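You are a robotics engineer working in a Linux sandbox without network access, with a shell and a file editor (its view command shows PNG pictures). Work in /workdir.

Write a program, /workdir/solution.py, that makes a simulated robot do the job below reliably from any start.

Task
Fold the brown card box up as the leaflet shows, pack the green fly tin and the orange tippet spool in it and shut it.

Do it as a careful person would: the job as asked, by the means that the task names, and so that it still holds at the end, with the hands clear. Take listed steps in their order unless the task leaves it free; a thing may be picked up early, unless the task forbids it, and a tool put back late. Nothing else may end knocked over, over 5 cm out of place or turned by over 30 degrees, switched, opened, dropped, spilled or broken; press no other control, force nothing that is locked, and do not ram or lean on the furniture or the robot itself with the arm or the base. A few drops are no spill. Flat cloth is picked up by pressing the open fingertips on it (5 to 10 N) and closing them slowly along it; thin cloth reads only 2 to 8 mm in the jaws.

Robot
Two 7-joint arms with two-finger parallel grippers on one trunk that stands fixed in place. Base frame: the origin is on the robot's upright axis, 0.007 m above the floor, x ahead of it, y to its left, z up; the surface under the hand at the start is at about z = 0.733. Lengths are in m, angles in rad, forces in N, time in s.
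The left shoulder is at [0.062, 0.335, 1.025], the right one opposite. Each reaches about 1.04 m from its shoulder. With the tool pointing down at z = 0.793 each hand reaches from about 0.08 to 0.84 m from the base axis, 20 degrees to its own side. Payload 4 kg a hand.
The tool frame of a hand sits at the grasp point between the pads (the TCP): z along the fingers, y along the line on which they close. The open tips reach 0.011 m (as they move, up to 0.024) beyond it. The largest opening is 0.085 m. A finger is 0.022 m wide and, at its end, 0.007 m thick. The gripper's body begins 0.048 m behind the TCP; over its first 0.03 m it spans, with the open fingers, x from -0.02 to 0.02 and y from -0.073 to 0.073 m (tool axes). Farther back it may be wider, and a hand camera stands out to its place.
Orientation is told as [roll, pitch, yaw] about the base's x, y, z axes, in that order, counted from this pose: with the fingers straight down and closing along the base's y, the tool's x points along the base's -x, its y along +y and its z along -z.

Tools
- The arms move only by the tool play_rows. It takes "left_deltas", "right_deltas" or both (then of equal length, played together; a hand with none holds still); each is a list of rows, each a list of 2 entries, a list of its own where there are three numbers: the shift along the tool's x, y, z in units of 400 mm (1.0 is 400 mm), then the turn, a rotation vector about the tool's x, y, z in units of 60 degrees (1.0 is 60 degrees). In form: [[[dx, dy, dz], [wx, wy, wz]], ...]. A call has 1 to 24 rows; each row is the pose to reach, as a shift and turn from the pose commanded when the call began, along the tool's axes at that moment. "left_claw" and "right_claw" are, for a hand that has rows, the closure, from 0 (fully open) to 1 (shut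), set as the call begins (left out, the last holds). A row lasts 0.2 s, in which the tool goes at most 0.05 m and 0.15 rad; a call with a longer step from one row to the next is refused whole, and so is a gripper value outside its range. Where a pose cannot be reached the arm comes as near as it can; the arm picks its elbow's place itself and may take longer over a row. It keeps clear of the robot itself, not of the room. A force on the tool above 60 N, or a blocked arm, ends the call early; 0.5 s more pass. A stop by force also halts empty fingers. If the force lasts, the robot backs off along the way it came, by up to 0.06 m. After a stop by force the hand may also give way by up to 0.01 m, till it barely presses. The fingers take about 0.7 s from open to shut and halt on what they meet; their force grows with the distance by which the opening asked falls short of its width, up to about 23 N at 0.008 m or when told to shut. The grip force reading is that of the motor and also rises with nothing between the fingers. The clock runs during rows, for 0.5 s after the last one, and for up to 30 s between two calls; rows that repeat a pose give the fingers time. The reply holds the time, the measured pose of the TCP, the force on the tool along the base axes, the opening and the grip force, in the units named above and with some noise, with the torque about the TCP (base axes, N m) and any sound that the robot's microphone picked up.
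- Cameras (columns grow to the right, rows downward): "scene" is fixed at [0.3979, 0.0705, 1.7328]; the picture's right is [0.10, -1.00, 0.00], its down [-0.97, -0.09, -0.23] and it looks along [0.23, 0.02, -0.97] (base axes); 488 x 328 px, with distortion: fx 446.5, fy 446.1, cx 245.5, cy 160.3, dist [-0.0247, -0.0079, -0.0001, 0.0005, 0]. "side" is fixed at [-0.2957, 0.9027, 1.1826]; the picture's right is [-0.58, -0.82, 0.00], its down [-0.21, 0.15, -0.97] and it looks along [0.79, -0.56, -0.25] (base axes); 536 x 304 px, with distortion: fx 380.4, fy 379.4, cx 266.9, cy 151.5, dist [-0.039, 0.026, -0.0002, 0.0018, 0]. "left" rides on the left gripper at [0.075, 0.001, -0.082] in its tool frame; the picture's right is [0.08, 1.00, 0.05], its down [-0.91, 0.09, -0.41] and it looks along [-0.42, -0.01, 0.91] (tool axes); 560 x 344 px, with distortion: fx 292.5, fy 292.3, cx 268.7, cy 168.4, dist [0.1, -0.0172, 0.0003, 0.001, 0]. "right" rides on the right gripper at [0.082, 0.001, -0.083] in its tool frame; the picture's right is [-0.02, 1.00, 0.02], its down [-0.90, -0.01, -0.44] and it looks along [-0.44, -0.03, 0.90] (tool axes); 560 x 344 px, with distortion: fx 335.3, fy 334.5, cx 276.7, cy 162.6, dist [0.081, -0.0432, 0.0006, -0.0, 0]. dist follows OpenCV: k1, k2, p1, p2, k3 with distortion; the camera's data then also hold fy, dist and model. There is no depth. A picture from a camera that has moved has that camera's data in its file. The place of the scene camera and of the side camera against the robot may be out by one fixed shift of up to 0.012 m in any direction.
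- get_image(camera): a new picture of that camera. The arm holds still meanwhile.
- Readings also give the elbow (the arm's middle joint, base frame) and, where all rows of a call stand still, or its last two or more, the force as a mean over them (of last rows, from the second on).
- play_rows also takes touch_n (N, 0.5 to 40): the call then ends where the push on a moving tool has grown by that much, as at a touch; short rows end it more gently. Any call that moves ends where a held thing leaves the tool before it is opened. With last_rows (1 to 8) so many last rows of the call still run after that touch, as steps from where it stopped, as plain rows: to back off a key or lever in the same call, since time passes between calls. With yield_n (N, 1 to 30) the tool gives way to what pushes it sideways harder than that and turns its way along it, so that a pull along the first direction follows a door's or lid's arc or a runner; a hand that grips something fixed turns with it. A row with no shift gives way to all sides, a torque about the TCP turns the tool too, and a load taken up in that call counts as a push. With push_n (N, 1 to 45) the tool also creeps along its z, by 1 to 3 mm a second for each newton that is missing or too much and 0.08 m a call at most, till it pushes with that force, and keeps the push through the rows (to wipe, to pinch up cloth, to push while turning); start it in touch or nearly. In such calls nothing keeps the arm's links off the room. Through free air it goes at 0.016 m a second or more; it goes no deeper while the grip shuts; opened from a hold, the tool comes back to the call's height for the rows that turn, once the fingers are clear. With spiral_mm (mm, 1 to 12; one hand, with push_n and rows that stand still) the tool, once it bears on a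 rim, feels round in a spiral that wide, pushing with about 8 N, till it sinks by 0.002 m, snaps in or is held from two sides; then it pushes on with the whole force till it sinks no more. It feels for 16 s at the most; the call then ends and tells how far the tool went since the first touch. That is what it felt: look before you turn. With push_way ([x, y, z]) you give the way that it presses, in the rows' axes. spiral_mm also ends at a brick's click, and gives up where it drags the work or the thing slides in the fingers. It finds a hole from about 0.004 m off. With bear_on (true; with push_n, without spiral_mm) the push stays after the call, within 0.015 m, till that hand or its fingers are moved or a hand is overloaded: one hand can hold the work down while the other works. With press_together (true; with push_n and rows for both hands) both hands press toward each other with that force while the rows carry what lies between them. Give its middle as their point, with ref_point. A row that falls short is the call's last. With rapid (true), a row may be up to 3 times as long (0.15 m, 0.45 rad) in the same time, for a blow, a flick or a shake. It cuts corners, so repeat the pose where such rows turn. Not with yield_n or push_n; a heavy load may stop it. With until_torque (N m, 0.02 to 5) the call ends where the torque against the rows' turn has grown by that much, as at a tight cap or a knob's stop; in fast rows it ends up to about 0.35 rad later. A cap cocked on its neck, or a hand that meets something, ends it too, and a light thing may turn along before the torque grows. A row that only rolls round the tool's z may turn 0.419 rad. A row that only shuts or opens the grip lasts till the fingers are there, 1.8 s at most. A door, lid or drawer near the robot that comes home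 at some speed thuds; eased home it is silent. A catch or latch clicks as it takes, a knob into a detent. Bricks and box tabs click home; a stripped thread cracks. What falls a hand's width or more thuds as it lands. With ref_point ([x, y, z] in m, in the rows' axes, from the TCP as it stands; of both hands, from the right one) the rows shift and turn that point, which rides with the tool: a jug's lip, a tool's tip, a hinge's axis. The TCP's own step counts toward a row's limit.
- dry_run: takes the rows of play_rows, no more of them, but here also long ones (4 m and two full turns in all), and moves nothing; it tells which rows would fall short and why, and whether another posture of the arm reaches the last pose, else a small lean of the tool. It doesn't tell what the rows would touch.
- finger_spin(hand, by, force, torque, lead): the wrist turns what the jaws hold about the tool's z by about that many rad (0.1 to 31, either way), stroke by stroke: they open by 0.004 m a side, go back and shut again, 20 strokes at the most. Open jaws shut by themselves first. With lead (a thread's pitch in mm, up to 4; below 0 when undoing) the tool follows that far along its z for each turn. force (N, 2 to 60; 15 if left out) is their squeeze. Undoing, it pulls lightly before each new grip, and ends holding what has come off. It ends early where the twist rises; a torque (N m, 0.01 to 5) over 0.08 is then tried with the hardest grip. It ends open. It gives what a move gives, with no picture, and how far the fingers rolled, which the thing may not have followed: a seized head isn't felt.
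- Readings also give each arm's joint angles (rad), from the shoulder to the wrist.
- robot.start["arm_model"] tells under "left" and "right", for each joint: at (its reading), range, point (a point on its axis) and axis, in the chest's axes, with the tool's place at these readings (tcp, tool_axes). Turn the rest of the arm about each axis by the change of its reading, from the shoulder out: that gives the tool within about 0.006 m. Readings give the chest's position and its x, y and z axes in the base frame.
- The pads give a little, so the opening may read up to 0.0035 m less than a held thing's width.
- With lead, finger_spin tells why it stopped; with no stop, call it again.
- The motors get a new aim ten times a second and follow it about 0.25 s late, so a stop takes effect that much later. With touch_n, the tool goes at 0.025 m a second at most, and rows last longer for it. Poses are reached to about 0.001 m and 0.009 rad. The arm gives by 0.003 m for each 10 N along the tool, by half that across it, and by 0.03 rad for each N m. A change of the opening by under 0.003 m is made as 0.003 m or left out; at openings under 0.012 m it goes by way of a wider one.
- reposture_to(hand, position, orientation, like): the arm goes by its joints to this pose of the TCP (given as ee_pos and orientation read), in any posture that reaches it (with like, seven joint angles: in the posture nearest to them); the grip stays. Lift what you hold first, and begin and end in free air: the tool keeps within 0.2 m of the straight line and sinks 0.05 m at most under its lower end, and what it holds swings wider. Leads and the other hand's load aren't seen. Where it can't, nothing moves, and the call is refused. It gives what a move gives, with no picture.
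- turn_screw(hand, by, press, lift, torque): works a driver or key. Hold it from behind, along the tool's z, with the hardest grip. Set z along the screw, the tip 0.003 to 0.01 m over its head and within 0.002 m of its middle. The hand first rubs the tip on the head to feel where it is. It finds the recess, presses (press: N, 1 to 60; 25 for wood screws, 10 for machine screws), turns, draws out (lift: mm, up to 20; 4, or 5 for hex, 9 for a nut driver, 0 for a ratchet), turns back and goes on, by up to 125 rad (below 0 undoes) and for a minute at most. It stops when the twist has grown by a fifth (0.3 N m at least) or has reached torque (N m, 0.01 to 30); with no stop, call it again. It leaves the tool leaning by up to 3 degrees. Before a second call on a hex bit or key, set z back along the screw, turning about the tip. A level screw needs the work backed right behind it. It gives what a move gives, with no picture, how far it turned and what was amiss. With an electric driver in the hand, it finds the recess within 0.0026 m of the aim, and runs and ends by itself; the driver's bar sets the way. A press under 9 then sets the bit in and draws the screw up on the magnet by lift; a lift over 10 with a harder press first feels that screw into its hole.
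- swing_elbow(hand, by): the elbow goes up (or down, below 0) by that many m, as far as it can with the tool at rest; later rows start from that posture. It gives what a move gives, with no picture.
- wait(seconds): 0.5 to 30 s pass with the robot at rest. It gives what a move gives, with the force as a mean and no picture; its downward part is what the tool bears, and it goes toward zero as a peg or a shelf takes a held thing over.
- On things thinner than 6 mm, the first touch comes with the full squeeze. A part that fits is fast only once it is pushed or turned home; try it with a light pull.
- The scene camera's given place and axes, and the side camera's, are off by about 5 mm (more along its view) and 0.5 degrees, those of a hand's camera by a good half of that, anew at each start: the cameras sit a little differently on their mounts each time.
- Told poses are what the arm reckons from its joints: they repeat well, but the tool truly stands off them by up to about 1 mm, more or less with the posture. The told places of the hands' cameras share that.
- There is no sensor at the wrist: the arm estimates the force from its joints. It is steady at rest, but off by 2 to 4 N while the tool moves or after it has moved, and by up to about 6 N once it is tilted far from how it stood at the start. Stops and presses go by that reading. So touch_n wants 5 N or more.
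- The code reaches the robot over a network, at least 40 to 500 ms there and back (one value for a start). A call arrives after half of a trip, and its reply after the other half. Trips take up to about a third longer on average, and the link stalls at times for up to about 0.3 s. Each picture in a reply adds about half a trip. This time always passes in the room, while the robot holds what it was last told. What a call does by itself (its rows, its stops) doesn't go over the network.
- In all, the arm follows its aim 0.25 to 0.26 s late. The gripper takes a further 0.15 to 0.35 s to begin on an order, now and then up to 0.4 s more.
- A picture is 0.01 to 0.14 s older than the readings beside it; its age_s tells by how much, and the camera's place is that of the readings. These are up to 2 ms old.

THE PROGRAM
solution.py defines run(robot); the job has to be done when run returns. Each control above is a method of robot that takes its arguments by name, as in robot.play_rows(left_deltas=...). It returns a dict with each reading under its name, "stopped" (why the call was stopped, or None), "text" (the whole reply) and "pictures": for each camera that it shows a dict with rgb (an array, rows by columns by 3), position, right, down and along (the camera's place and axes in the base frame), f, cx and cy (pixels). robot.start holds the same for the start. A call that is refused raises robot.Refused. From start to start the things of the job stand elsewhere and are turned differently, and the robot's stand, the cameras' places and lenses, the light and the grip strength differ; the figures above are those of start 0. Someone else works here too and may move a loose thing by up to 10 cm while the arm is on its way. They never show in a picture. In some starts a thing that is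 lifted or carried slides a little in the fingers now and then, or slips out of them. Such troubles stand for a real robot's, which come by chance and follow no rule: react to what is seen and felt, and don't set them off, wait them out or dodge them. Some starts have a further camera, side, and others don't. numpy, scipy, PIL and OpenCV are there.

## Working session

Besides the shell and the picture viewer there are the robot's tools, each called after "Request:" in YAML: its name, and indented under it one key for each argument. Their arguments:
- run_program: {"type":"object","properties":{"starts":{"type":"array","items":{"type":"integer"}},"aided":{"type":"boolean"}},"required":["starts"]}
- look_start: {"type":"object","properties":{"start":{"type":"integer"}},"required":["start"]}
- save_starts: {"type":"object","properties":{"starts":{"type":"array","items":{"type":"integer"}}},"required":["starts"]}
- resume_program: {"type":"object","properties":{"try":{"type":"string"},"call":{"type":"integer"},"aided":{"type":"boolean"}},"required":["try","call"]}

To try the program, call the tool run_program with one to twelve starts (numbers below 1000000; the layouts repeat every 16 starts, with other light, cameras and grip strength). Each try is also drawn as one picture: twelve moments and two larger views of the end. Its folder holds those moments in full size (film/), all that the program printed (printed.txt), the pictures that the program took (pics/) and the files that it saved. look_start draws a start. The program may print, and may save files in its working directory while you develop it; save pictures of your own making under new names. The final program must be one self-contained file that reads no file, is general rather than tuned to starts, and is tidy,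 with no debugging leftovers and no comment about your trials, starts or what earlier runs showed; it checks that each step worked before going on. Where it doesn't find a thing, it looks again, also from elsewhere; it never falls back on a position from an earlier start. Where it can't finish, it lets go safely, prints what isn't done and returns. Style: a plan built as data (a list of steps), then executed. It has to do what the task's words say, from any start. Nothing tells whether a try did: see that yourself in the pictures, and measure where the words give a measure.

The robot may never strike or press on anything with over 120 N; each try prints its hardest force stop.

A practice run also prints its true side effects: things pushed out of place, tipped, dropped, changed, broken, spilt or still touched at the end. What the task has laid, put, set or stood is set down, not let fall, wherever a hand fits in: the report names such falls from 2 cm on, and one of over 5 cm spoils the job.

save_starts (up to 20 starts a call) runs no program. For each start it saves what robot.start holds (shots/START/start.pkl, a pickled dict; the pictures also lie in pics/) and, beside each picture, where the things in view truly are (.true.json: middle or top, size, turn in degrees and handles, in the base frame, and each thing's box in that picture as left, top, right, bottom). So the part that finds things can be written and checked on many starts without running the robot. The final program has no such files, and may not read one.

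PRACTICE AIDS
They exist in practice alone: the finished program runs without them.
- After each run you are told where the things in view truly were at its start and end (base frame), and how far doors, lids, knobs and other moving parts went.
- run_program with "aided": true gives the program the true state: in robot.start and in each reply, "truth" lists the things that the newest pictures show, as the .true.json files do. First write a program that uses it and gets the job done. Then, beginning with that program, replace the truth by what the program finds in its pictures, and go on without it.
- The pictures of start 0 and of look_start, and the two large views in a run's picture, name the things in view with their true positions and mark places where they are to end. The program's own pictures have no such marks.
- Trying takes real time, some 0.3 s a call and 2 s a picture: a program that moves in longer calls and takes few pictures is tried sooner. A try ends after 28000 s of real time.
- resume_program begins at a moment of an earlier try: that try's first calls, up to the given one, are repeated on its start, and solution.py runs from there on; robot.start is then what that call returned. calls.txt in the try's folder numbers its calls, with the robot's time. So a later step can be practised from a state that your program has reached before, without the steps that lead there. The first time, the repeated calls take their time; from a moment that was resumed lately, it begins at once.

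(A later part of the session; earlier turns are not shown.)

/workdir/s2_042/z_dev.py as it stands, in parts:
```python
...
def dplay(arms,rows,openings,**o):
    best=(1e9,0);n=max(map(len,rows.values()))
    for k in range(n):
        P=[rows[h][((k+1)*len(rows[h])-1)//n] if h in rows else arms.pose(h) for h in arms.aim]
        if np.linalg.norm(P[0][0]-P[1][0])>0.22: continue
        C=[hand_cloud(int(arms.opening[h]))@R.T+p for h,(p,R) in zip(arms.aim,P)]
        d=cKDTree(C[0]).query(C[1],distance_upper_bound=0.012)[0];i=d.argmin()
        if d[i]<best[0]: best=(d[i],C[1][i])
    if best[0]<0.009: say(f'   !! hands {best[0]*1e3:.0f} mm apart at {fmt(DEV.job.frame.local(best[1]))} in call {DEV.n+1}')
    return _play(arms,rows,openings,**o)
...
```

Request:
run_program:
  starts: [15,4,7,8,11,13,14,16]
  aided: true

```text
start 15: the program ran to its end; ended at 246 s after 140 calls; force stops 0; side effects: none; picture: runs/046_start15/film.png
truly, at the start (base frame, m): brown card box middle [0.599, -0.155, 0.746], turned 128.0 degrees; green fly tin middle [0.783, 0.121, 0.752], turned -67.0 degrees; brown card box inside top [0.598, -0.156, 0.747], turned 128.0 degrees; orange tippet spool middle [0.7, -0.493, 0.753], turned -88.0 degrees; brown card box left lid wing middle [0.524, -0.352, 0.746], turned to 0.0 degrees (shut 90.0, open 0.0); brown card box left back ear middle [0.603, -0.305, 0.746], turned to 0.0 degrees (shut 90.0, open 0.0); brown card box lid middle [0.46, -0.266, 0.746], turned to -0.0 degrees (shut 90.0, open 0.0); brown card box lid flap middle [0.396, -0.317, 0.746], turned to 0.0 degrees (shut 90.0, open 0.0); brown card box back wall middle [0.528, -0.212, 0.746], turned to -0.0 degrees (shut 90.0, open 0.0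); brown card box left side middle [0.674, -0.249, 0.746], turned to -0.0 degrees (shut 90.0, open 0.0); brown card box right lid wing middle [0.391, -0.184, 0.746], turned to 0.0 degrees (shut 90.0, open 0.0); brown card box right back ear middle [0.455, -0.118, 0.746], turned to 0.0 degrees (shut 90.0, open 0.0); brown card box left front ear middle [0.744, -0.193, 0.746], turned to -0.0 degrees (shut 90.0, open 0.0); brown card box front wall middle [0.671, -0.098, 0.746], turned to -0.0 degrees (shut 90.0, open 0.0); brown card box right side middle [0.525, -0.062, 0.746], turned to 0.0 degrees (shut 90.0, open 0.0); box leaflet middle [0.897, -0.233, 0.877], turned -97.0 degrees
truly, at the end (base frame, m): brown card box middle [0.595, -0.053, 0.746], turned 171.0 degrees; green fly tin middle [0.783, 0.121, 0.752], turned -67.0 degrees; brown card box inside top [0.595, -0.055, 0.747], turned 171.0 degrees; orange tippet spool middle [0.7, -0.493, 0.753], turned -88.0 degrees; brown card box back wall middle [0.58, -0.144, 0.746], turned to -0.0 degrees (shut 90.0, open 0.0); brown card box front wall middle [0.61, 0.037, 0.746], turned to 0.0 degrees (shut 90.0, open 0.0); brown card box wall top middle [0.615, 0.068, 0.746], turned to -0.0 degrees (shut 90.0, open 0.0); brown card box inner wall middle [0.62, 0.098, 0.746], turned to 0.0 degrees (shut 90.0, open 0.0); brown card box right back ear middle [0.482, -0.124, 0.773], turned to -15.2 degrees (shut 90.0, open 0.0); brown card box right front ear middle [0.511, 0.051, 0.773], turned to -15.2 degrees (shut 90.0, open 0.0); brown card box left front ear middle [0.71, 0.017, 0.773], turned to -19.7 degrees (shut 90.0, open 0.0); brown card box left back ear middle [0.681, -0.157, 0.773], turned to -19.7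 degrees (shut 90.0, open 0.0); brown card box lid middle [0.566, -0.229, 0.746], turned to -0.0 degrees (shut 90.0, open 0.0); brown card box right side middle [0.504, -0.038, 0.773], turned to 87.9 degrees (shut 90.0, open 0.0); brown card box left side middle [0.686, -0.068, 0.773], turned to 88.6 degrees (shut 90.0, open 0.0); brown card box right lid wing middle [0.46, -0.214, 0.746], turned to 0.1 degrees (shut 90.0, open 0.0)
truly, parts that move: brown card box left lid wing turns from 90 (shut) to 0 (open) degrees: 0 at the start, 0 to 0.1 on the way, 0.1 at the end; brown card box left back ear turns from 90 (shut) to 0 (open) degrees: 0 at the start, -44 to 0 on the way, -19.7 at the end; brown card box lid turns from 90 (shut) to 0 (open) degrees: -0 at the start, -0 to -0 on the way, -0 at the end; brown card box lid flap turns from 90 (shut) to 0 (open) degrees: 0 at the start, 0 to 0 on the way, 0 at the end; brown card box back wall turns from 90 (shut) to 0 (open) degrees: -0 at the start, -0 to -0 on the way, -0 at the end; brown card box left side turns from 90 (shut) to 0 (open) degrees: -0 at the start, -0 to 150.9 on the way, 88.6 at the end; brown card box right lid wing turns from 90 (shut) to 0 (open) degrees: 0 at the start, 0 to 0.1 on the way, 0.1 at the end; brown card box right back ear turns from 90 (shut) to 0 (open) degrees: 0 at the start, -32.3 to 0 on the way, -15.2 at the end

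start 4: the program ran to its end; ended at 586 s after 340 calls; force stops 0; side effects: none; picture: runs/046_start4/film.png
truly, at the start (base frame, m): brown card box middle [0.522, 0.113, 0.74], turned 176.0 degrees; green fly tin middle [0.516, 0.496, 0.747], turned -11.0 degrees; brown card box inside top [0.522, 0.111, 0.742], turned 176.0 degrees; orange tippet spool middle [0.675, -0.141, 0.746], turned -40.0 degrees; brown card box lid flap middle [0.504, -0.146, 0.74], turned to -0.0 degrees (shut 90.0, open 0.0); brown card box lid middle [0.51, -0.065, 0.74], turned to -0.0 degrees (shut 90.0, open 0.0); brown card box left lid wing middle [0.616, -0.075, 0.74], turned to 0.0 degrees (shut 90.0, open 0.0); brown card box right lid wing middle [0.403, -0.06, 0.74], turned to 0.0 degrees (shut 90.0, open 0.0); brown card box back wall middle [0.516, 0.022, 0.74], turned to -0.0 degrees (shut 90.0, open 0.0); brown card box left back ear middle [0.634, 0.015, 0.74], turned to 0.0 degrees (shut 90.0, open 0.0); brown card box inner wall middle [0.532, 0.266, 0.74], turned to -0.0 degrees (shut 90.0, open 0.0); brown card box wall top middle [0.53, 0.235, 0.74], turned to -0.0 degrees (shut 90.0, open 0.0); brown card box right back ear middle [0.397, 0.031, 0.74], turned to 0.0 degrees (shut 90.0, open 0.0); brown card box right front ear middle [0.409, 0.211, 0.74], turned to -0.0 degrees (shut 90.0, open 0.0); brown card box front wall middle [0.528, 0.205, 0.74], turned to -0.0 degrees (shut 90.0, open 0.0); brown card box left side middle [0.641, 0.105, 0.74], turned to -0.0 degrees (shut 90.0, open 0.0)
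truly, at the end (base frame, m): brown card box middle [0.525, 0.14, 0.74], turned -178.0 degrees; green fly tin middle [0.571, 0.138, 0.75], turned -87.0 degrees; brown card box inside top [0.525, 0.138, 0.742], turned -178.0 degrees; orange tippet spool middle [0.497, 0.135, 0.749], turned -41.0 degrees; brown card box wall top middle [0.523, 0.201, 0.795], turned to 94.0 degrees (shut 90.0, open 0.0); brown card box front wall middle [0.523, 0.204, 0.768], turned to 89.5 degrees (shut 90.0, open 0.0); brown card box lid flap middle [0.523, 0.192, 0.774], turned to 88.0 degrees (shut 90.0, open 0.0); brown card box back wall middle [0.526, 0.075, 0.768], turned to 87.7 degrees (shut 90.0, open 0.0); brown card box inner wall middle [0.523, 0.197, 0.768], turned to 85.2 degrees (shut 90.0, open 0.0); brown card box left front ear middle [0.585, 0.202, 0.768], turned to 89.6 degrees (shut 90.0, open 0.0); brown card box right front ear middle [0.461, 0.199, 0.768], turned to 89.6 degrees (shut 90.0, open 0.0); brown card box left back ear middle [0.589, 0.08, 0.768], turned to 89.5 degrees (shut 90.0, open 0.0); brown card box right back ear middle [0.464, 0.077, 0.768], turned to 89.5 degrees (shut 90.0, open 0.0); brown card box lid middle [0.525, 0.133, 0.796], turned to 91.7 degrees (shut 90.0, open 0.0); brown card box left lid wing middle [0.61, 0.138, 0.776], turned to 95.4 degrees (shut 90.0, open 0.0); brown card box right lid wing middle [0.439, 0.134, 0.776], turned to 92.8 degrees (shut 90.0, open 0.0)
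truly, parts that move: brown card box lid flap turns from 90 (shut) to 0 (open) degrees: -0 at the start, -0 to 114.7 on the way, 88 at the end; brown card box lid turns from 90 (shut) to 0 (open) degrees: -0 at the start, -0.1 to 91.7 on the way, 91.7 at the end; brown card box left lid wing turns from 90 (shut) to 0 (open) degrees: 0 at the start, 0 to 161.4 on the way, 95.4 at the end; brown card box right lid wing turns from 90 (shut) to 0 (open) degrees: 0 at the start, 0 to 160.8 on the way, 92.8 at the end; brown card box back wall turns from 90 (shut) to 0 (open) degrees: -0 at the start, -0.1 to 90.5 on the way, 87.7 at the end; brown card box left back ear turns from 90 (shut) to 0 (open) degrees: 0 at the start, -27.9 to 149.8 on the way, 89.5 at the end; brown card box inner wall turns from 90 (shut) to 0 (open) degrees: -0 at the start, -0 to 108.6 on the way, 85.2 at the end; brown card box wall top turns from 90 (shut) to 0 (open) degrees: -0 at the start, -1.1 to 97.1 on the way, 94 at the end

start 7: the program ran to its end; ended at 605 s after 337 calls; force stops 0; side effects: none; picture: runs/046_start7/film.png
truly, at the start (base frame, m): brown card box middle [0.586, 0.046, 0.742], turned 174.0 degrees; green fly tin middle [0.646, 0.337, 0.748], turned -15.0 degrees; brown card box inside top [0.586, 0.044, 0.743], turned 174.0 degrees; orange tippet spool middle [0.69, -0.264, 0.748], turned -111.0 degrees; brown card box lid flap middle [0.557, -0.213, 0.742], turned to -0.0 degrees (shut 90.0, open 0.0); brown card box right lid wing middle [0.46, -0.122, 0.742], turned to 0.0 degrees (shut 90.0, open 0.0); brown card box lid middle [0.566, -0.131, 0.742], turned to -0.0 degrees (shut 90.0, open 0.0); brown card box back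 wall middle [0.576, -0.046, 0.742], turned to -0.0 degrees (shut 90.0, open 0.0); brown card box left lid wing middle [0.673, -0.146, 0.742], turned to 0.0 degrees (shut 90.0, open 0.0); brown card box right back ear middle [0.458, -0.031, 0.742], turned to 0.0 degrees (shut 90.0, open 0.0); brown card box left back ear middle [0.694, -0.057, 0.742], turned to 0.0 degrees (shut 90.0, open 0.0); brown card box right front ear middle [0.478, 0.148, 0.742], turned to -0.0 degrees (shut 90.0, open 0.0); brown card box right side middle [0.468, 0.059, 0.742], turned to -0.0 degrees (shut 90.0, open 0.0); brown card box wall top middle [0.6, 0.168, 0.742], turned to -0.0 degrees (shut 90.0, open 0.0); brown card box front wall middle [0.597, 0.137, 0.742], turned to -0.0 degrees (shut 90.0, open 0.0); brown card box inner wall middle [0.603, 0.198, 0.742], turned to -0.0 degrees (shut 90.0, open 0.0)
truly, at the end (base frame, m): brown card box middle [0.552, 0.009, 0.742], turned -178.0 degrees; green fly tin middle [0.598, 0.006, 0.751], turned 93.0 degrees; brown card box inside top [0.552, 0.008, 0.743], turned -178.0 degrees; orange tippet spool middle [0.525, 0.006, 0.751], turned -112.0 degrees; brown card box wall top middle [0.55, 0.07, 0.797], turned to 89.7 degrees (shut 90.0, open 0.0); brown card box lid flap middle [0.551, 0.062, 0.776], turned to 88.4 degrees (shut 90.0, open 0.0); brown card box front wall middle [0.55, 0.074, 0.769], turned to 89.5 degrees (shut 90.0, open 0.0); brown card box back wall middle [0.554, -0.056, 0.769], turned to 87.6 degrees (shut 90.0, open 0.0); brown card box inner wall middle [0.551, 0.066, 0.77], turned to 89.5 degrees (shut 90.0, open 0.0); brown card box right front ear middle [0.488, 0.068, 0.769], turned to 89.6 degrees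 (shut 90.0, open 0.0); brown card box right back ear middle [0.492, -0.053, 0.769], turned to 89.5 degrees (shut 90.0, open 0.0); brown card box lid middle [0.552, 0.002, 0.798], turned to 91.2 degrees (shut 90.0, open 0.0); brown card box left front ear middle [0.613, 0.072, 0.769], turned to 89.6 degrees (shut 90.0, open 0.0); brown card box left back ear middle [0.616, -0.05, 0.769], turned to 89.5 degrees (shut 90.0, open 0.0); brown card box right lid wing middle [0.466, 0.003, 0.778], turned to 93.3 degrees (shut 90.0, open 0.0); brown card box left lid wing middle [0.638, 0.008, 0.778], turned to 94.7 degrees (shut 90.0, open 0.0)
truly, parts that move: brown card box lid flap turns from 90 (shut) to 0 (open) degrees: -0 at the start, -0 to 112.3 on the way, 88.4 at the end; brown card box right lid wing turns from 90 (shut) to 0 (open) degrees: 0 at the start, 0 to 160.5 on the way, 93.3 at the end; brown card box lid turns from 90 (shut) to 0 (open) degrees: -0 at the start, -0.1 to 91.2 on the way, 91.2 at the end; brown card box back wall turns from 90 (shut) to 0 (open) degrees: -0 at the start, -0.1 to 90.5 on the way, 87.6 at the end; brown card box left lid wing turns from 90 (shut) to 0 (open) degrees: 0 at the start, 0 to 161.4 on the way, 94.7 at the end; brown card box right back ear turns from 90 (shut) to 0 (open) degrees: 0 at the start, -65.8 to 150.3 on the way, 89.5 at the end; brown card box left back ear turns from 90 (shut) to 0 (open) degrees: 0 at the start, -27.9 to 150.5 on the way, 89.5 at the end; brown card box right front ear turns from 90 (shut) to 0 (open) degrees: -0 at the start, -65.8 to 152.4 on the way, 89.6 at the end

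start 8: the program ran to its end; ended at 792 s after 363 calls; force stops 0; side effects: none; picture: runs/046_start8/film.png
truly, at the start (base frame, m): brown card box middle [0.552, -0.052, 0.738], turned 157.0 degrees; green fly tin middle [0.703, 0.244, 0.745], turned 77.0 degrees; brown card box inside top [0.552, -0.053, 0.74], turned 157.0 degrees; orange tippet spool middle [0.583, -0.398, 0.745], turned -118.0 degrees; brown card box lid flap middle [0.449, -0.29, 0.738], turned to -0.0 degrees (shut 90.0, open 0.0); brown card box left lid wing middle [0.579, -0.261, 0.738], turned to 0.0 degrees (shut 90.0, open 0.0); brown card box lid middle [0.481, -0.215, 0.738], turned to -0.0 degrees (shut 90.0, open 0.0); brown card box right front ear middle [0.479, 0.078, 0.738], turned to -0.0 degrees (shut 90.0, open 0.0); brown card box inner wall middle [0.613, 0.089, 0.738], turned to 0.0 degrees (shut 90.0, open 0.0); brown card box wall top middle [0.601, 0.061, 0.738], turned to -0.0 degrees (shut 90.0, open 0.0); brown card box front wall middle [0.589, 0.032, 0.738], turned to -0.0 degrees (shut 90.0, open 0.0); brown card box back wall middle [0.516, -0.136, 0.738], turned to -0.0 degrees (shut 90.0, open 0.0); brown card box left back ear middle [0.626, -0.182, 0.738], turned to 0.0 degrees (shut 90.0, open 0.0); brown card box right lid wing middle [0.382, -0.175, 0.738], turned to 0.0 degrees (shut 90.0, open 0.0); brown card box right side middle [0.443, -0.004, 0.738], turned to -0.0 degrees (shut 90.0, open 0.0); brown card box right back ear middle [0.407, -0.087, 0.738], turned to 0.0 degrees (shut 90.0, open 0.0)
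truly, at the end (base frame, m): brown card box middle [0.556, -0.05, 0.738], turned -178.0 degrees; green fly tin middle [0.603, -0.053, 0.748], turned 93.0 degrees; brown card box inside top [0.556, -0.051, 0.74], turned -178.0 degrees; orange tippet spool middle [0.528, -0.053, 0.748], turned -118.0 degrees; brown card box wall top middle [0.554, 0.011, 0.794], turned to 88.4 degrees (shut 90.0, open 0.0); brown card box front wall middle [0.554, 0.015, 0.766], turned to 89.5 degrees (shut 90.0, open 0.0); brown card box lid flap middle [0.555, 0.003, 0.772], turned to 88.1 degrees (shut 90.0, open 0.0); brown card box back wall middle [0.558, -0.115, 0.766], turned to 87.7 degrees (shut 90.0, open 0.0); brown card box inner wall middle [0.555, 0.008, 0.766], turned to 90.9 degrees (shut 90.0, open 0.0); brown card box right front ear middle [0.492, 0.01, 0.766], turned to 89.6 degrees (shut 90.0, open 0.0); brown card box right back ear middle [0.496, -0.112, 0.766], turned to 89.5 degrees (shut 90.0, open 0.0); brown card box left front ear middle [0.616, 0.013, 0.766], turned to 89.6 degrees (shut 90.0, open 0.0); brown card box lid middle [0.556, -0.057, 0.794], turned to 91.6 degrees (shut 90.0, open 0.0); brown card box left back ear middle [0.62, -0.109, 0.766], turned to 89.5 degrees (shut 90.0, open 0.0); brown card box left lid wing middle [0.642, -0.051, 0.774], turned to 94.2 degrees (shut 90.0, open 0.0); brown card box right lid wing middle [0.469, -0.056, 0.774], turned to 89.4 degrees (shut 90.0, open 0.0)
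truly, parts that move: brown card box lid flap turns from 90 (shut) to 0 (open) degrees: -0 at the start, -0 to 113.4 on the way, 88.1 at the end; brown card box left lid wing turns from 90 (shut) to 0 (open) degrees: 0 at the start, 0 to 163.5 on the way, 94.2 at the end; brown card box lid turns from 90 (shut) to 0 (open) degrees: -0 at the start, -0.1 to 91.6 on the way, 91.6 at the end; brown card box right front ear turns from 90 (shut) to 0 (open) degrees: -0 at the start, -25.6 to 157.3 on the way, 89.6 at the end; brown card box inner wall turns from 90 (shut) to 0 (open) degrees: 0 at the start, 0 to 109 on the way, 90.9 at the end; brown card box wall top turns from 90 (shut) to 0 (open) degrees: -0 at the start, -0.1 to 97.4 on the way, 88.4 at the end; brown card box front wall turns from 90 (shut) to 0 (open) degrees: -0 at the start, -4.4 to 91.2 on the way, 89.5 at the end; brown card box back wall turns from 90 (shut) to 0 (open) degrees: -0 at the start, -0.1 to 90.5 on the way, 87.7 at the end

start 11: the program ran to its end; ended at 602 s after 347 calls; force stops 0; side effects: none; picture: runs/046_start11/film.png
truly, at the start (base frame, m): brown card box middle [0.584, 0.055, 0.741], turned 164.0 degrees; green fly tin middle [0.674, 0.374, 0.748], turned 170.0 degrees; brown card box inside top [0.584, 0.054, 0.743], turned 164.0 degrees; orange tippet spool middle [0.676, -0.225, 0.748], turned -125.0 degrees; brown card box lid flap middle [0.513, -0.195, 0.741], turned to -0.0 degrees (shut 90.0, open 0.0); brown card box inner wall middle [0.626, 0.203, 0.741], turned to -0.0 degrees (shut 90.0, open 0.0); brown card box right front ear middle [0.495, 0.175, 0.741], turned to -0.0 degrees (shut 90.0, open 0.0); brown card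 box lid middle [0.535, -0.116, 0.741], turned to -0.0 degrees (shut 90.0, open 0.0); brown card box wall top middle [0.618, 0.173, 0.741], turned to -0.0 degrees (shut 90.0, open 0.0); brown card box right lid wing middle [0.432, -0.089, 0.741], turned to 0.0 degrees (shut 90.0, open 0.0); brown card box left lid wing middle [0.638, -0.148, 0.741], turned to 0.0 degrees (shut 90.0, open 0.0); brown card box front wall middle [0.61, 0.144, 0.741], turned to -0.0 degrees (shut 90.0, open 0.0); brown card box back wall middle [0.559, -0.033, 0.741], turned to -0.0 degrees (shut 90.0, open 0.0); brown card box right side middle [0.47, 0.088, 0.741], turned to -0.0 degrees (shut 90.0, open 0.0); brown card box right back ear middle [0.445, 0.001, 0.741], turned to 0.0 degrees (shut 90.0, open 0.0); brown card box left back ear middle [0.674, -0.064, 0.741], turned to 0.0 degrees (shut 90.0, open 0.0)
truly, at the end (base frame, m): brown card box middle [0.563, 0.073, 0.741], turned 179.0 degrees; green fly tin middle [0.608, 0.067, 0.751], turned -90.0 degrees; brown card box inside top [0.563, 0.071, 0.743], turned 179.0 degrees; orange tippet spool middle [0.535, 0.072, 0.751], turned -125.0 degrees; brown card box wall top middle [0.564, 0.134, 0.796], turned to 94.0 degrees (shut 90.0, open 0.0); brown card box lid flap middle [0.564, 0.125, 0.776], turned to 88.5 degrees (shut 90.0, open 0.0); brown card box front wall middle [0.564, 0.137, 0.769], turned to 89.5 degrees (shut 90.0, open 0.0); brown card box back wall middle [0.561, 0.008, 0.769], turned to 87.6 degrees (shut 90.0, open 0.0); brown card box inner wall middle [0.564, 0.13, 0.769], turned to 85.2 degrees (shut 90.0, open 0.0); brown card box right front ear middle [0.502, 0.135, 0.769], turned to 89.6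 degrees (shut 90.0, open 0.0); brown card box left front ear middle [0.627, 0.132, 0.769], turned to 89.6 degrees (shut 90.0, open 0.0); brown card box lid middle [0.563, 0.066, 0.798], turned to 91.1 degrees (shut 90.0, open 0.0); brown card box right back ear middle [0.499, 0.013, 0.769], turned to 89.5 degrees (shut 90.0, open 0.0); brown card box left back ear middle [0.623, 0.01, 0.769], turned to 89.5 degrees (shut 90.0, open 0.0); brown card box right lid wing middle [0.477, 0.071, 0.778], turned to 92.7 degrees (shut 90.0, open 0.0); brown card box left lid wing middle [0.649, 0.067, 0.778], turned to 93.0 degrees (shut 90.0, open 0.0)
truly, parts that move: brown card box lid flap turns from 90 (shut) to 0 (open) degrees: -0 at the start, -0 to 113 on the way, 88.5 at the end; brown card box inner wall turns from 90 (shut) to 0 (open) degrees: -0 at the start, -0 to 109.4 on the way, 85.2 at the end; brown card box right front ear turns from 90 (shut) to 0 (open) degrees: -0 at the start, -67 to 154.3 on the way, 89.6 at the end; brown card box lid turns from 90 (shut) to 0 (open) degrees: -0 at the start, -0.1 to 91.1 on the way, 91.1 at the end; brown card box wall top turns from 90 (shut) to 0 (open) degrees: -0 at the start, -0.1 to 97.3 on the way, 94 at the end; brown card box right lid wing turns from 90 (shut) to 0 (open) degrees: 0 at the start, 0 to 160.3 on the way, 92.7 at the end; brown card box left lid wing turns from 90 (shut) to 0 (open) degrees: 0 at the start, 0 to 163.1 on the way, 93 at the end; brown card box front wall turns from 90 (shut) to 0 (open) degrees: -0 at the start, -0 to 90.8 on the way, 89.5 at the end

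start 13: the program ran to its end; ended at 745 s after 383 calls; force stops 0; side effects: none; picture: runs/046_start13/film.png
truly, at the start (base frame, m): brown card box middle [0.564, 0.126, 0.751], turned 158.0 degrees; green fly tin middle [0.681, 0.352, 0.757], turned 47.0 degrees; brown card box inside top [0.564, 0.125, 0.752], turned 158.0 degrees; orange tippet spool middle [0.593, -0.298, 0.757], turned -87.0 degrees; brown card box left lid wing middle [0.596, -0.082, 0.751], turned to 0.0 degrees (shut 90.0, open 0.0); brown card box lid flap middle [0.467, -0.115, 0.751], turned to 0.0 degrees (shut 90.0, open 0.0); brown card box lid middle [0.498, -0.039, 0.751], turned to -0.0 degrees (shut 90.0, open 0.0); brown card box back wall middle [0.53, 0.041, 0.751], turned to -0.0 degrees (shut 90.0, open 0.0); brown card box left back ear middle [0.641, -0.002, 0.751], turned to 0.0 degrees (shut 90.0, open 0.0); brown card box right lid wing middle [0.397, -0.002, 0.751], turned to 0.0 degrees (shut 90.0, open 0.0); brown card box right front ear middle [0.488, 0.254, 0.751], turned to -0.0 degrees (shut 90.0, open 0.0); brown card box right side middle [0.454, 0.171, 0.751], turned to -0.0 degrees (shut 90.0, open 0.0); brown card box front wall middle [0.599, 0.211, 0.751], turned to -0.0 degrees (shut 90.0, open 0.0); brown card box wall top middle [0.61, 0.24, 0.751], turned to -0.0 degrees (shut 90.0, open 0.0); brown card box inner wall middle [0.622, 0.268, 0.751], turned to 0.0 degrees (shut 90.0, open 0.0); brown card box right back ear middle [0.42, 0.087, 0.751], turned to 0.0 degrees (shut 90.0, open 0.0)
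truly, at the end (base frame, m): brown card box middle [0.578, 0.1, 0.751], turned 171.0 degrees; green fly tin middle [0.622, 0.088, 0.76], turned 82.0 degrees; brown card box inside top [0.578, 0.098, 0.752], turned 171.0 degrees; orange tippet spool middle [0.551, 0.101, 0.76], turned -88.0 degrees; brown card box wall top middle [0.588, 0.16, 0.806], turned to 94.1 degrees (shut 90.0, open 0.0); brown card box front wall middle [0.588, 0.163, 0.778], turned to 89.5 degrees (shut 90.0, open 0.0); brown card box lid flap middle [0.586, 0.152, 0.784], turned to 88.2 degrees (shut 90.0, open 0.0); brown card box back wall middle [0.569, 0.035, 0.778], turned to 87.7 degrees (shut 90.0, open 0.0); brown card box inner wall middle [0.587, 0.156, 0.778], turned to 85.1 degrees (shut 90.0, open 0.0); brown card box right front ear middle [0.526, 0.169, 0.778], turned to 89.6 degrees (shut 90.0, open 0.0); brown card box left front ear middle [0.649, 0.15, 0.778], turned to 89.6 degrees (shut 90.0, open 0.0); brown card box left back ear middle [0.631, 0.03, 0.778], turned to 89.5 degrees (shut 90.0, open 0.0); brown card box right back ear middle [0.508, 0.049, 0.778], turned to 89.5 degrees (shut 90.0, open 0.0); brown card box lid middle [0.577, 0.093, 0.807], turned to 91.5 degrees (shut 90.0, open 0.0); brown card box left lid wing middle [0.661, 0.083, 0.787], turned to 97.3 degrees (shut 90.0, open 0.0); brown card box right lid wing middle [0.493, 0.109, 0.787], turned to 93.8 degrees (shut 90.0, open 0.0)
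truly, parts that move: brown card box left lid wing turns from 90 (shut) to 0 (open) degrees: 0 at the start, 0 to 167.1 on the way, 97.3 at the end; brown card box lid flap turns from 90 (shut) to 0 (open) degrees: 0 at the start, 0 to 113.4 on the way, 88.2 at the end; brown card box lid turns from 90 (shut) to 0 (open) degrees: -0 at the start, -0.1 to 91.5 on the way, 91.5 at the end; brown card box back wall turns from 90 (shut) to 0 (open) degrees: -0 at the start, -0 to 90.5 on the way, 87.7 at the end; brown card box left back ear turns from 90 (shut) to 0 (open) degrees: 0 at the start, -27.9 to 149.8 on the way, 89.5 at the end; brown card box right lid wing turns from 90 (shut) to 0 (open) degrees: 0 at the start, 0 to 162.4 on the way, 93.8 at the end; brown card box right front ear turns from 90 (shut) to 0 (open) degrees: -0 at the start, -55.2 to 151.4 on the way, 89.6 at the end; brown card box right side turns from 90 (shut) to 0 (open) degrees: -0 at the start, -0 to 153.8 on the way, 90 at the end

start 14: the program ran to its end; ended at 589 s after 351 calls; force stops 0; side effects: none; picture: runs/046_start14/film.png
truly, at the start (base frame, m): brown card box middle [0.576, 0.211, 0.739], turned -164.0 degrees; green fly tin middle [0.634, 0.478, 0.746], turned 69.0 degrees; brown card box inside top [0.576, 0.21, 0.741], turned -164.0 degrees; orange tippet spool middle [0.693, -0.18, 0.746], turned -50.0 degrees; brown card box inner wall middle [0.533, 0.358, 0.739], turned to 0.0 degrees (shut 90.0, open 0.0); brown card box wall top middle [0.542, 0.329, 0.739], turned to -0.0 degrees (shut 90.0, open 0.0); brown card box front wall middle [0.55, 0.299, 0.739], turned to -0.0 degrees (shut 90.0, open 0.0); brown card box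 left front ear middle [0.665, 0.331, 0.739], turned to -0.0 degrees (shut 90.0, open 0.0); brown card box right front ear middle [0.436, 0.265, 0.739], turned to -0.0 degrees (shut 90.0, open 0.0); brown card box left side middle [0.69, 0.244, 0.739], turned to -0.0 degrees (shut 90.0, open 0.0); orange t-shirt middle [0.71, -0.509, 0.765], its own corners (two of the hem, then the upper outer ends) [[0.649, -0.388, 0.74], [0.705, -0.609, 0.739], [0.801, -0.493, 0.741], [0.743, -0.427, 0.739]], the middle of its top edge [0.79, -0.524, 0.751], 18% lying open; brown card box right side middle [0.461, 0.178, 0.739], turned to -0.0 degrees (shut 90.0, open 0.0); brown card box back wall middle [0.601, 0.123, 0.739], turned to -0.0 degrees (shut 90.0, open 0.0); brown card box left back ear middle [0.715, 0.158, 0.739], turned to 0.0 degrees (shut 90.0, open 0.0)
truly, at the end (base frame, m): brown card box middle [0.562, 0.096, 0.739], turned -177.0 degrees; green fly tin middle [0.61, 0.093, 0.749], turned 94.0 degrees; brown card box inside top [0.562, 0.094, 0.741], turned -177.0 degrees; orange tippet spool middle [0.536, 0.092, 0.749], turned -50.0 degrees; brown card box wall top middle [0.559, 0.157, 0.794], turned to 94.0 degrees (shut 90.0, open 0.0); brown card box front wall middle [0.559, 0.16, 0.767], turned to 89.5 degrees (shut 90.0, open 0.0); brown card box lid flap middle [0.56, 0.148, 0.773], turned to 88.1 degrees (shut 90.0, open 0.0); brown card box back wall middle [0.566, 0.03, 0.767], turned to 87.7 degrees (shut 90.0, open 0.0); brown card box inner wall middle [0.559, 0.153, 0.767], turned to 85.2 degrees (shut 90.0, open 0.0); brown card box left front ear middle [0.621, 0.16, 0.767], turned to 89.6 degrees (shut 90.0, open 0.0); brown card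 box left back ear middle [0.628, 0.038, 0.767], turned to 89.5 degrees (shut 90.0, open 0.0); brown card box right front ear middle [0.497, 0.153, 0.767], turned to 89.6 degrees (shut 90.0, open 0.0); brown card box lid middle [0.563, 0.088, 0.795], turned to 91.6 degrees (shut 90.0, open 0.0); brown card box right back ear middle [0.503, 0.032, 0.767], turned to 89.5 degrees (shut 90.0, open 0.0); brown card box left lid wing middle [0.648, 0.096, 0.775], turned to 94.8 degrees (shut 90.0, open 0.0); brown card box right lid wing middle [0.476, 0.087, 0.775], turned to 92.4 degrees (shut 90.0, open 0.0)
truly, parts that move: brown card box inner wall turns from 90 (shut) to 0 (open) degrees: 0 at the start, 0 to 109 on the way, 85.2 at the end; brown card box wall top turns from 90 (shut) to 0 (open) degrees: -0 at the start, -1.8 to 97.1 on the way, 94 at the end; brown card box front wall turns from 90 (shut) to 0 (open) degrees: -0 at the start, -0 to 90.8 on the way, 89.5 at the end; brown card box left front ear turns from 90 (shut) to 0 (open) degrees: -0 at the start, -27.9 to 150.7 on the way, 89.6 at the end; brown card box right front ear turns from 90 (shut) to 0 (open) degrees: -0 at the start, -68.3 to 152.8 on the way, 89.6 at the end; brown card box left side turns from 90 (shut) to 0 (open) degrees: -0 at the start, -0 to 146.9 on the way, 89.9 at the end; brown card box right side turns from 90 (shut) to 0 (open) degrees: -0 at the start, -0 to 157.8 on the way, 90 at the end; brown card box back wall turns from 90 (shut) to 0 (open) degrees: -0 at the start, -0.1 to 90.5 on the way, 87.7 at the end

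start 16: the program ran to its end; ended at 677 s after 387 calls; force stops 0; side effects: none; picture: runs/046_start16/film.png
truly, at the start (base frame, m): brown card box middle [0.609, 0.14, 0.734], turned -155.0 degrees; green fly tin middle [0.649, 0.463, 0.741], turned 33.0 degrees; brown card box inside top [0.61, 0.138, 0.736], turned -155.0 degrees; orange tippet spool middle [0.712, -0.156, 0.741], turned -63.0 degrees; brown card box inner wall middle [0.543, 0.278, 0.734], turned to -0.0 degrees (shut 90.0, open 0.0); brown card box wall top middle [0.556, 0.251, 0.734], turned to -0.0 degrees (shut 90.0, open 0.0); brown card box left front ear middle [0.678, 0.272, 0.734], turned to -0.0 degrees (shut 90.0, open 0.0); brown card box front wall middle [0.569, 0.223, 0.734], turned to -0.0 degrees (shut 90.0, open 0.0); brown card box right front ear middle [0.463, 0.17, 0.734], turned to -0.0 degrees (shut 90.0, open 0.0); brown card box left side middle [0.716, 0.191, 0.734], turned to -0.0 degrees (shut 90.0, open 0.0); brown card box right side middle [0.501, 0.089, 0.734], turned to -0.0 degrees (shut 90.0, open 0.0); orange t-shirt middle [0.81, -0.49, 0.76], its own corners (two of the hem, then the upper outer ends) [[0.741, -0.374, 0.734], [0.813, -0.59, 0.734], [0.9, -0.467, 0.736], [0.838, -0.406, 0.734]], the middle of its top edge [0.892, -0.499, 0.745], 18% lying open
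truly, at the end (base frame, m): brown card box middle [0.624, -0.012, 0.734], turned -177.0 degrees; green fly tin middle [0.672, -0.014, 0.744], turned 94.0 degrees; brown card box inside top [0.624, -0.014, 0.736], turned -177.0 degrees; orange tippet spool middle [0.596, -0.019, 0.744], turned -63.0 degrees; brown card box wall top middle [0.62, 0.049, 0.789], turned to 89.7 degrees (shut 90.0, open 0.0); brown card box lid flap middle [0.62, 0.041, 0.769], turned to 88.6 degrees (shut 90.0, open 0.0); brown card box front wall middle [0.62, 0.052, 0.762], turned to 89.5 degrees (shut 90.0, open 0.0); brown card box back wall middle [0.627, -0.077, 0.762], turned to 87.6 degrees (shut 90.0, open 0.0); brown card box inner wall middle [0.62, 0.045, 0.762], turned to 89.6 degrees (shut 90.0, open 0.0); brown card box left front ear middle [0.682, 0.052, 0.762], turned to 89.6 degrees (shut 90.0, open 0.0); brown card box right front ear middle [0.558, 0.045, 0.762], turned to 89.6 degrees (shut 90.0, open 0.0); brown card box left back ear middle [0.689, -0.069, 0.762], turned to 89.5 degrees (shut 90.0, open 0.0); brown card box lid middle [0.624, -0.019, 0.791], turned to 91.0 degrees (shut 90.0, open 0.0); brown card box right back ear middle [0.565, -0.077, 0.762], turned to 89.5 degrees (shut 90.0, open 0.0); brown card box left lid wing middle [0.709, -0.011, 0.77], turned to 94.5 degrees (shut 90.0, open 0.0); brown card box right lid wing middle [0.537, -0.021, 0.77], turned to 89.7 degrees (shut 90.0, open 0.0)
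truly, parts that move: brown card box inner wall turns from 90 (shut) to 0 (open) degrees: -0 at the start, -0 to 109.3 on the way, 89.6 at the end; brown card box wall top turns from 90 (shut) to 0 (open) degrees: -0 at the start, -0.9 to 97.1 on the way, 89.7 at the end; brown card box left front ear turns from 90 (shut) to 0 (open) degrees: -0 at the start, -27.9 to 149.6 on the way, 89.6 at the end; brown card box front wall turns from 90 (shut) to 0 (open) degrees: -0 at the start, -0 to 91.6 on the way, 89.5 at the end; brown card box right front ear turns from 90 (shut) to 0 (open) degrees: -0 at the start, -37.7 to 151.3 on the way, 89.6 at the end; brown card box left side turns from 90 (shut) to 0 (open) degrees: -0 at the start, -0 to 146.7 on the way, 89.9 at the end; brown card box right side turns from 90 (shut) to 0 (open) degrees: -0 at the start, -0 to 149.2 on the way, 89.9 at the end; brown card box right back ear turns from 90 (shut) to 0 (open) degrees: 0 at the start, -37.6 to 151.8 on the way, 89.5 at the end
```

```bash
cd /workdir && sed -i 's/best\[0\]<0.009/best[0]<0.005/' s2/z_dev.py; ./S 046 | sed 's/\[[0-9]*\] !! hands [5-9] mm[^;]*; //g'
```

```text
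-- 046_start11: [2] !! share 0.92; [17] DONE; [17] real 1029; 
   looks/step: 1:2 
-- 046_start13: [17] DONE; [17] real 1329; 
   looks/step: 10:2 11:2 
-- 046_start14: [17] DONE; [17] real 1094; 
   looks/step: 1:2 
-- 046_start15: [4] HITCH far front ear in: out of reach; [4] HITCH far front ear in: out of reach; [4] HITCH far front ear in: out of reach; [4] FAILED far front ear in; [4] real 419; 
   looks/step: 1:2 2:3 4:3 
-- 046_start16: [2] !! share 0.88; [11] HITCH near wing up: out of reach; [11] HITCH near wing up: out of reach; [11] HITCH near wing up: out of reach; [17] DONE; [17] real 1251; 
   looks/step: 1:2 
-- 046_start4: [2] !! share 0.92; [3] !! share 0.92; [4] !! share 0.92; [17] DONE; [17] real 1012; 
   looks/step: 
-- 046_start7: [1] !! share 0.90; [17] DONE; [17] real 1080; 
   looks/step: 
-- 046_start8: [17] DONE; [17] real 1298; 
   looks/step: 1:2 5:2 
```

```bash
cd /workdir && ./V 046_start15 4 | cut -c1-250 | head -7; ./V 046_start16 11 | cut -c1-250 | grep -B2 -A1 "out of reach," | head -24; ./V 046_start13 10 | cut -c1-150 | grep -E "seen|crease|hook" | head -22; ./V 046_start8 5 | cut -c1-150 | head -14
```

```text
== 4 far front ear in (call 113)
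#114 205s fold_ear: F[-60.3 -130.1 99.9]f[1 -0 0]w52 box[-0.4 0.8 -0.5 -0.0] 
#115 208s hold: B[-0.3 14.7 6.7]f[6 3 14] 
#116 209s bear: F[-59.2 -130.1 100.5]f[1 0 0]w52 B[-0.5 14.6 6.7]f[11 6 28] 
#117 211s fold_ear: F[-147.5 -114.8 87.1]f[1 -1 1]w52  left hand out of reach, approached as far as the arm can: row 3 (row 3: joint 4 at its end (1 i
HITCH far front ear in: out of reach
#118 212s let_go: F[-147.8 -114.0 98.6]f[-0 -0 -1]w52 B[0.1 14.5 16.9]f[1 0 -2] 
#271 483s let_go: F[-26.4 180.8 13.3]f[1 2 -1] B[277.5 105.8 66.3]f[1 -1 -0] 
HITCH near wing up: out of reach
#273 488s fold_wing: B[351.3 121.4 77.1]f[1 -1 2]  right hand out of reach, approached as far as the arm can: row 3 (row 3: joint 4 at its end (1 is a
HITCH near wing up: out of reach
#201 384s hook: B[-128.5 187.5 6.1]f[2 -0 7] 
#202 386s hook: B[-146.5 187.3 3.4]f[2 -2 3] 
#203 388s hook: B[-139.3 188.3 4.7]f[-8 -2 0] FWi=2 
#206 392s hook: B[-133.1 190.8 21.9]f[-10 1 2] FWi=23 
#207 393s hook: B[-115.5 187.2 32.2]f[1 -1 3] FWi=7 
#208 395s hook: F[23.8 182.4 4.4]f[9 -4 26] B[-102.8 187.7 42.7]f[1 -2 1] 
#209 397s crease: B[-63.9 186.9 15.5]f[2 -1 3] 
#210 398s crease: 
#211 399s crease: B[-63.4 187.5 14.2]f[3 -1 2] 
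#212 407s crease: 
#213 409s crease: B[-119.7 187.8 64.7]f[1 -2 -0] 
   seen-true [0.3 0.0 0.7 0.0] WT=90/94 IW=89/85
#221 423s hook: B[-128.8 187.3 6.0]f[2 -0 5] FWi=0 
#222 425s hook: B[-144.9 187.1 3.3]f[2 -0 -0] FWi=5 
#223 426s hook: B[-140.0 187.3 6.7]f[-8 -3 1] FWi=9 
#227 432s hook: B[-130.4 189.9 26.9]f[-12 -1 6] FWi=36 
#228 433s hook: B[-117.1 189.4 39.3]f[-6 -0 6] FWi=61 
#229 435s hook: F[23.9 182.4 4.2]f[9 -4 27] B[-100.0 188.9 44.2]f[-1 -1 4] FWi=84 
#230 437s crease: B[-62.7 186.8 15.7]f[1 -1 4] FWi=160 
#231 438s crease: B[-61.5 186.8 12.2]f[0 -2 4] FWi=167 
#232 439s crease: B[-62.0 186.8 13.3]f[0 -3 3] FWi=165 
#233 455s crease: 
== 5 near front ear in (call 101)
#102 234s fold_ear: F[59.2 -130.4 99.5]f[-1 0 -1]w52 box[-0.7 0.1 -1.1 -0.2] 
#103 237s hold: B[0.1 14.8 6.3]f[5 4 23] 
#104 239s bear: B[-0.1 14.8 6.3]f[7 5 30] 
#105 241s fold_ear: F[157.2 -114.0 22.9]f[0 1 1]w52 
#106 244s fold_ear: F[111.8 -114.2 23.7]f[1 -0 -1]w52 NS=95 NFE=18 
#107 245s fold_ear: F[93.5 -101.5 22.7]f[6 -7 0]w54 B[-4.4 15.7 7.0]f[1 5 29] box[-5.6 0.6 0.6 -1.0] FW=-4 WT=3 NS=106 NFE=19 
#108 247s fold_ear: F[82.5 -36.7 23.7]f[1 -3 2]w54 box[-5.7 1.0 -1.1 -0.8] FW=-0 WT=1 NS=135 NFE=-1 
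#109 249s fold_ear: F[83.3 -36.0 23.7]f[2 0 -0]w24 NS=130 NFE=0 
#110 256s fold_ear: 
#111 260s fold_ear: F[87.9 -85.7 84.6]f[1 0 -1]w38 NS=86 NFE=3 
#112 262s let_go: F[87.2 -86.1 94.3]f[-1 -0 -0]w38 B[-4.9 15.6 15.0]f[-1 0 0] 
   seen-true [0.9 0.1 1.1 0.2]
#116 268s fold_ear: F[59.9 -130.0 100.4]f[-1 1 -1]w52 box[-0.9 -0.1 -1.1 -0.2] 
```

```bash
cd /workdir && cat s2/e_table.py; cat fake.py
```

```text
# ---------------------------------------------------------------- the table and the things on it

Kind = namedtuple("Kind", "hue length width round")
Sighting = namedtuple("Sighting", "middle way length width")
THINGS = {"tin": Kind(1, 80, 50, False), "spool": Kind(-1, 53, 53, True)}
THING_HEIGHT = 16.0


def footprint(view, blob, kind, level):
    """The thing that has this blob as its picture when it stands on that level, if shape and size fit."""
    top, foot = (1000 * view.cast(blob, level + height / 1000)[:, :2].astype(np.float32)
                 for height in (THING_HEIGHT, 2))
    area, shape = (cv2.contourArea(top), top) if kind.round else cv2.intersectConvexConvex(
        cv2.convexHull(top), cv2.convexHull(foot))
    if area < 1000:
        return None
    middle, sides, angle = cv2.minAreaRect(shape)
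    length, width = max(sides), min(sides)
    angle += 90 * (sides[0] < sides[1])
    full = np.pi * cv2.minEnclosingCircle(shape)[1] ** 2 if kind.round else length * width
    if area < 0.84 * full or abs(length - kind.length) > 13 or abs(width - kind.width) > 10:
        return None
    return Sighting(vec(*np.divide(middle, 1000), level), vec(cos(angle), sin(angle), 0), length, width)


def find_thing(view, name, level):
    """The blob of the thing's colour, shape and size that stays so over the most colour thresholds."""
    kind, found = THINGS[name], []
    hue = np.nan_to_num(kind.hue * view.tones[..., 2], nan=-1)
    for threshold in np.arange(0.2 if kind.round else -0.1, 0.6, 0.02):
        mask = (hue > threshold).astype(np.uint8)
        if kind.round:
            mask = cv2.medianBlur(mask, 5)
        for blob in cv2.findContours(mask, cv2.RETR_LIST, cv2.CHAIN_APPROX_SIMPLE)[0]:
            if len(blob) > 10 and cv2.contourArea(blob, oriented=True) < -10:
                found.append(footprint(view, cv2.convexHull(blob)[:, 0], kind, level))
    found = [sighting for sighting in found if sighting]
    groups = [[other for other in found if np.linalg.norm(other.middle - one.middle) < 0.008] for one in found]
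    group = max(groups, key=len, default=[])
    return group[len(group) // 2] if len(group) > 2 else None


def radius_of(sighting):
    return np.hypot(sighting.length, 1.6 * (sighting.length - sighting.width)) / 2


def table_edge(view, height):
    """A frame on the line where the grey table top ends toward the robot."""
    warmth = view.from_above(view.tones[..., 0], height)
    step = np.clip(np.nan_to_num(np.roll(warmth, 2, 0) - np.roll(warmth, -2, 0)), -0.15, 0.15)
    step = np.pad(step, ((200, 200), (0, 0)))
    middle = MAP_SHAPE[1] // 2
    rows, columns, slants = np.arange(30, 190), np.arange(-170, 171), np.arange(-35, 35, 0.5)
    scores = np.array([step[200 + rows[:, None] - np.round(columns * tan(slant)).astype(int), middle + columns].sum(1)
                       for slant in slants])
    slant, row = np.unravel_index(scores.argmax(), scores.shape)
    return Frame(cells_to_places((rows[row], middle), height), 90 + slants[slant])


def clutter(view, box, edge, sightings):
    """Places on the table where anything shows but the plain top, the box and the things to pack."""
    height = box.frame.origin[2]
    tones = cv2.GaussianBlur(view.from_above(view.tones, height), (0, 0), 0.8)
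    contrast = np.nan_to_num(np.linalg.norm(np.dstack(np.gradient(tones, axis=(0, 1))), axis=2))
    _, labels, stats, _ = cv2.connectedComponentsWithStats((contrast > 0.022).astype(np.uint8))
    marked = (labels > 0) & (stats[labels, cv2.CC_STAT_AREA] > 100)
    places = cells_to_places(2 * np.argwhere(marked[::2, ::2]), height)
    places = places[edge.local(places)[:, 0] < -20]
    keep = blank_distance(box.frame.local(places)) > 14
    for sighting in sightings:
        keep &= np.linalg.norm(places - sighting.middle, axis=1) > 0.0005 * sighting.length + 0.03
    return places[keep]


def distance_table():
    """Distances from the flat blank in mm, over a grid of 2 mm around its floor's middle."""
    free = np.ones((501, 501), np.uint8)
    for panel in PANELS.values():
        cv2.fillConvexPoly(free, np.round(np.fliplr(panel.outline) / 2 + 250).astype(np.int32), 0)
    return 2 * cv2.distanceTransform(free, cv2.DIST_L2, 5)


DISTANCES = distance_table()


def blank_distance(points):
    cells = np.clip(np.round(points[..., :2] / 2 + 250).astype(int), 0, 500)
    return DISTANCES[cells[..., 0], cells[..., 1]]


def hands_for(frame):
    """Which hand works at which end of the box."""
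    return dict(zip((FRONT, BACK), ("left", "right") if frame.axes[1, 1] < 0 else ("right", "left")))


def drag_path(start, goal, detour, count=12):
    """Frames from start to goal, bowed toward the robot by `detour` (m)."""
    turn = (goal.heading - start.heading + 180) % 360 - 180
    return [Frame(start.origin + share * (goal.origin - start.origin) - vec(detour * sin(180 * share), 0, 0),
                  start.heading + share * turn) for share in np.linspace(0, 1, count + 1)]


def in_the_way(sighting, path, margin=40):
    """Whether the blank would push the thing on this path, or end too near it for the fingers."""
    gaps = [blank_distance(frame.local(sighting.middle)) - radius_of(sighting) for frame in path]
    return gaps[-1] < margin or min(gaps) < min(gaps[0] - 3, 10)


WRIST_RANGE = {FRONT: [(-130, -180, 0), (-25, 85, 0), (132, -182, 0), (0, -345, 0)],
               BACK: [(-133, 130, 0), (-146, 320, 0), (132, 182, 0), (146, 320, 0), (140, 355, 0)]}


def work_path(frame, edge, obstacles, sightings, shoulders):
    """The way to the best place for folding: on the table, in easy reach and with room for the hands."""
    def room(place):
        return blank_distance(place.local(obstacles)).min(initial=100)

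    def place_cost(path):
        goal, clear = path[-1], room(path[-1])
        spans = [1000 * np.linalg.norm((wrist - shoulders[hand])[:2])
                 for end, hand in hands_for(goal).items() for wrist in goal.place(WRIST_RANGE[end])]
        overhang = edge.local(goal.place([(145, -60, 0), (145, 60, 0), (135, 230, 0)]))[:, 0].max()
        excess = vec(max(spans) - 670, 305 - min(spans), overhang - 5, 75 - clear)
        return (np.maximum(0.7 * excess, 0).sum() + np.maximum(10 * (excess - 38), 0).sum()
                + 25 * sum(in_the_way(one, path) for one in sightings)
                + 100 * np.linalg.norm(goal.origin - frame.origin) + 0.5 * abs(goal.heading % 180 - 90))

    def path_cost(path):
        clear = [room(place) for place in path]
        return place_cost(path) + 20 * max(min(clear[0], 20) - min(clear), 0)

    along = edge.heading + 180 * (frame.axes[1, 1] < 0)
    goals = [Frame(edge.place((-inset, side, 0)), along + turn)
             for inset in range(100, 180, 10) for side in range(-160, 200, 15) for turn in range(-15, 16, 3)]
    goals.sort(key=lambda goal: place_cost([goal]))
    return min((drag_path(frame, goal, detour) for goal in goals[:150] for detour in (0, 0.02, 0.04)), key=path_cost)
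# offline kinematic dry run: python3 fake.py starts...
import sys,glob,pickle,json,types
src=''.join(open(f).read() for f in sorted(glob.glob('/workdir/s2/[a-y]_*.py'))).replace('raise Hitch(','note(')
def note(x): pass
exec(compile(src,'solution.py','exec'))
class Fake:
    Refused=ValueError
    def __init__(s,start):
        s.start=start; s.r=dict(start); s.a=Arms(s); s.pose={h:s.a.pose(h) for h in HANDS}; s.q={h:s.a.joints(h) for h in HANDS}; s.t=0; s.worst={}; s.n=0; s.first=''
    def reply(s):
        s.n+=1
        for h in HANDS:
            s.r[h+'_ee_pos']=s.pose[h][0]; s.r[h+'_orientation']=Rotation.from_matrix(s.pose[h][1]@FINGERS_DOWN).as_euler('xyz'); s.r[h+'_joint angles']=s.q[h]
        return dict(s.r,text='',stopped=None)
    def play_rows(s,**k):
        for h in HANDS:
            if h+'_deltas' not in k: continue
            p,R=s.pose[h]; last=s.pose[h]
            if h+'_claw' in k: s.r[h+'_gripper_width']=(1-k[h+'_claw'])*.085
            for d,w in k[h+'_deltas']:
                now=(p+R@np.array(d)*.4,R@rotation(np.array(w)*np.pi/3))
                assert np.linalg.norm(now[0]-last[0])<=.05 and np.linalg.norm(rotation_vector(now[1].T@last[1]))<=.15
                last=now; m=s.a.model[h]; q,miss=m.inverse(now,s.q[h],0.3); s.q[h]=q; mg=np.minimum(q-m.low,m.high-q)
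                v=(round(mg.min()-miss*10,2),int(mg.argmin())+1); s.worst[h]=min(s.worst.get(h,(9,0)),v)
                if v[0]<0.1 and not s.first: s.first=f' first@{np.round(now[0],2)} z{np.round(now[1][:,2],2)} x{np.round(now[1][:,0],2)} q{np.round(q,1)}'
            s.pose[h]=last; n=len(k[h+'_deltas'])
        s.t+=n*.2+.8
        return s.reply()
    def wait(s,seconds): s.t+=seconds; return s.reply()
    def reposture_to(s,hand,position,orientation,like):
        s.pose[hand]=(np.array(position),Rotation.from_euler('xyz',orientation).as_matrix()@FINGERS_DOWN); s.q[hand]=np.array(like); return s.reply()
    def get_image(s,camera): return s.start
def one(n):
    start=pickle.load(open(f'/workdir/shots/{n}/start.pkl','rb')); T={}
    for f in glob.glob(f'/workdir/shots/{n}/pics/*.true.json'):
        t=json.load(open(f)); T.update({x['name']:x for x in (t['things'] if isinstance(t,dict) else t)})
    import vt; F=vt.flat_truth(T); F=Frame(F.origin,F.heading); z=F.origin[2]
    r=Fake(start); j=Job(r); out=[f'-- {n}']
    def sight(k):
        t=[v for kk,v in T.items() if kk.endswith(k) and 'goal' not in kk]
        return t and Sighting(vec(*t[0]['centre'][:2],z),vec(cos(t[0]['yaw']),sin(t[0]['yaw']),0),*[1000*v for v in t[0]['size'][:2]]) or None
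    g=globals(); g['outline_share']=lambda *a:1; g['track_box']=lambda box,*a,**k:box; g['find_thing']=lambda v,name,l:j.seen.get(name) or sight(name)
    g['fit_box']=g['search_table']=lambda *a,**k:Box(F,{})
    for i,step in enumerate(PLAN):
        r.worst={}; r.first=''
        try: step.action[0](j,*step.action[1:]); step.check[0](j,*step.check[1:])
        except Exception:
            import traceback; out.append(f'{i} CRASH '+traceback.format_exc()[-500:])
        out+=[f'{i}:{h[0]}J{v[1]}={v[0]}' for h,v in r.worst.items() if v[0]<0.25]+[r.first]*bool(r.first)
    return ' '.join(out)+f' t={r.t:.0f} calls={r.n}'
if __name__=='__main__':
    import multiprocessing as mp
    for s in mp.Pool(4).imap(one,map(int,sys.argv[1:])): print(s)
```

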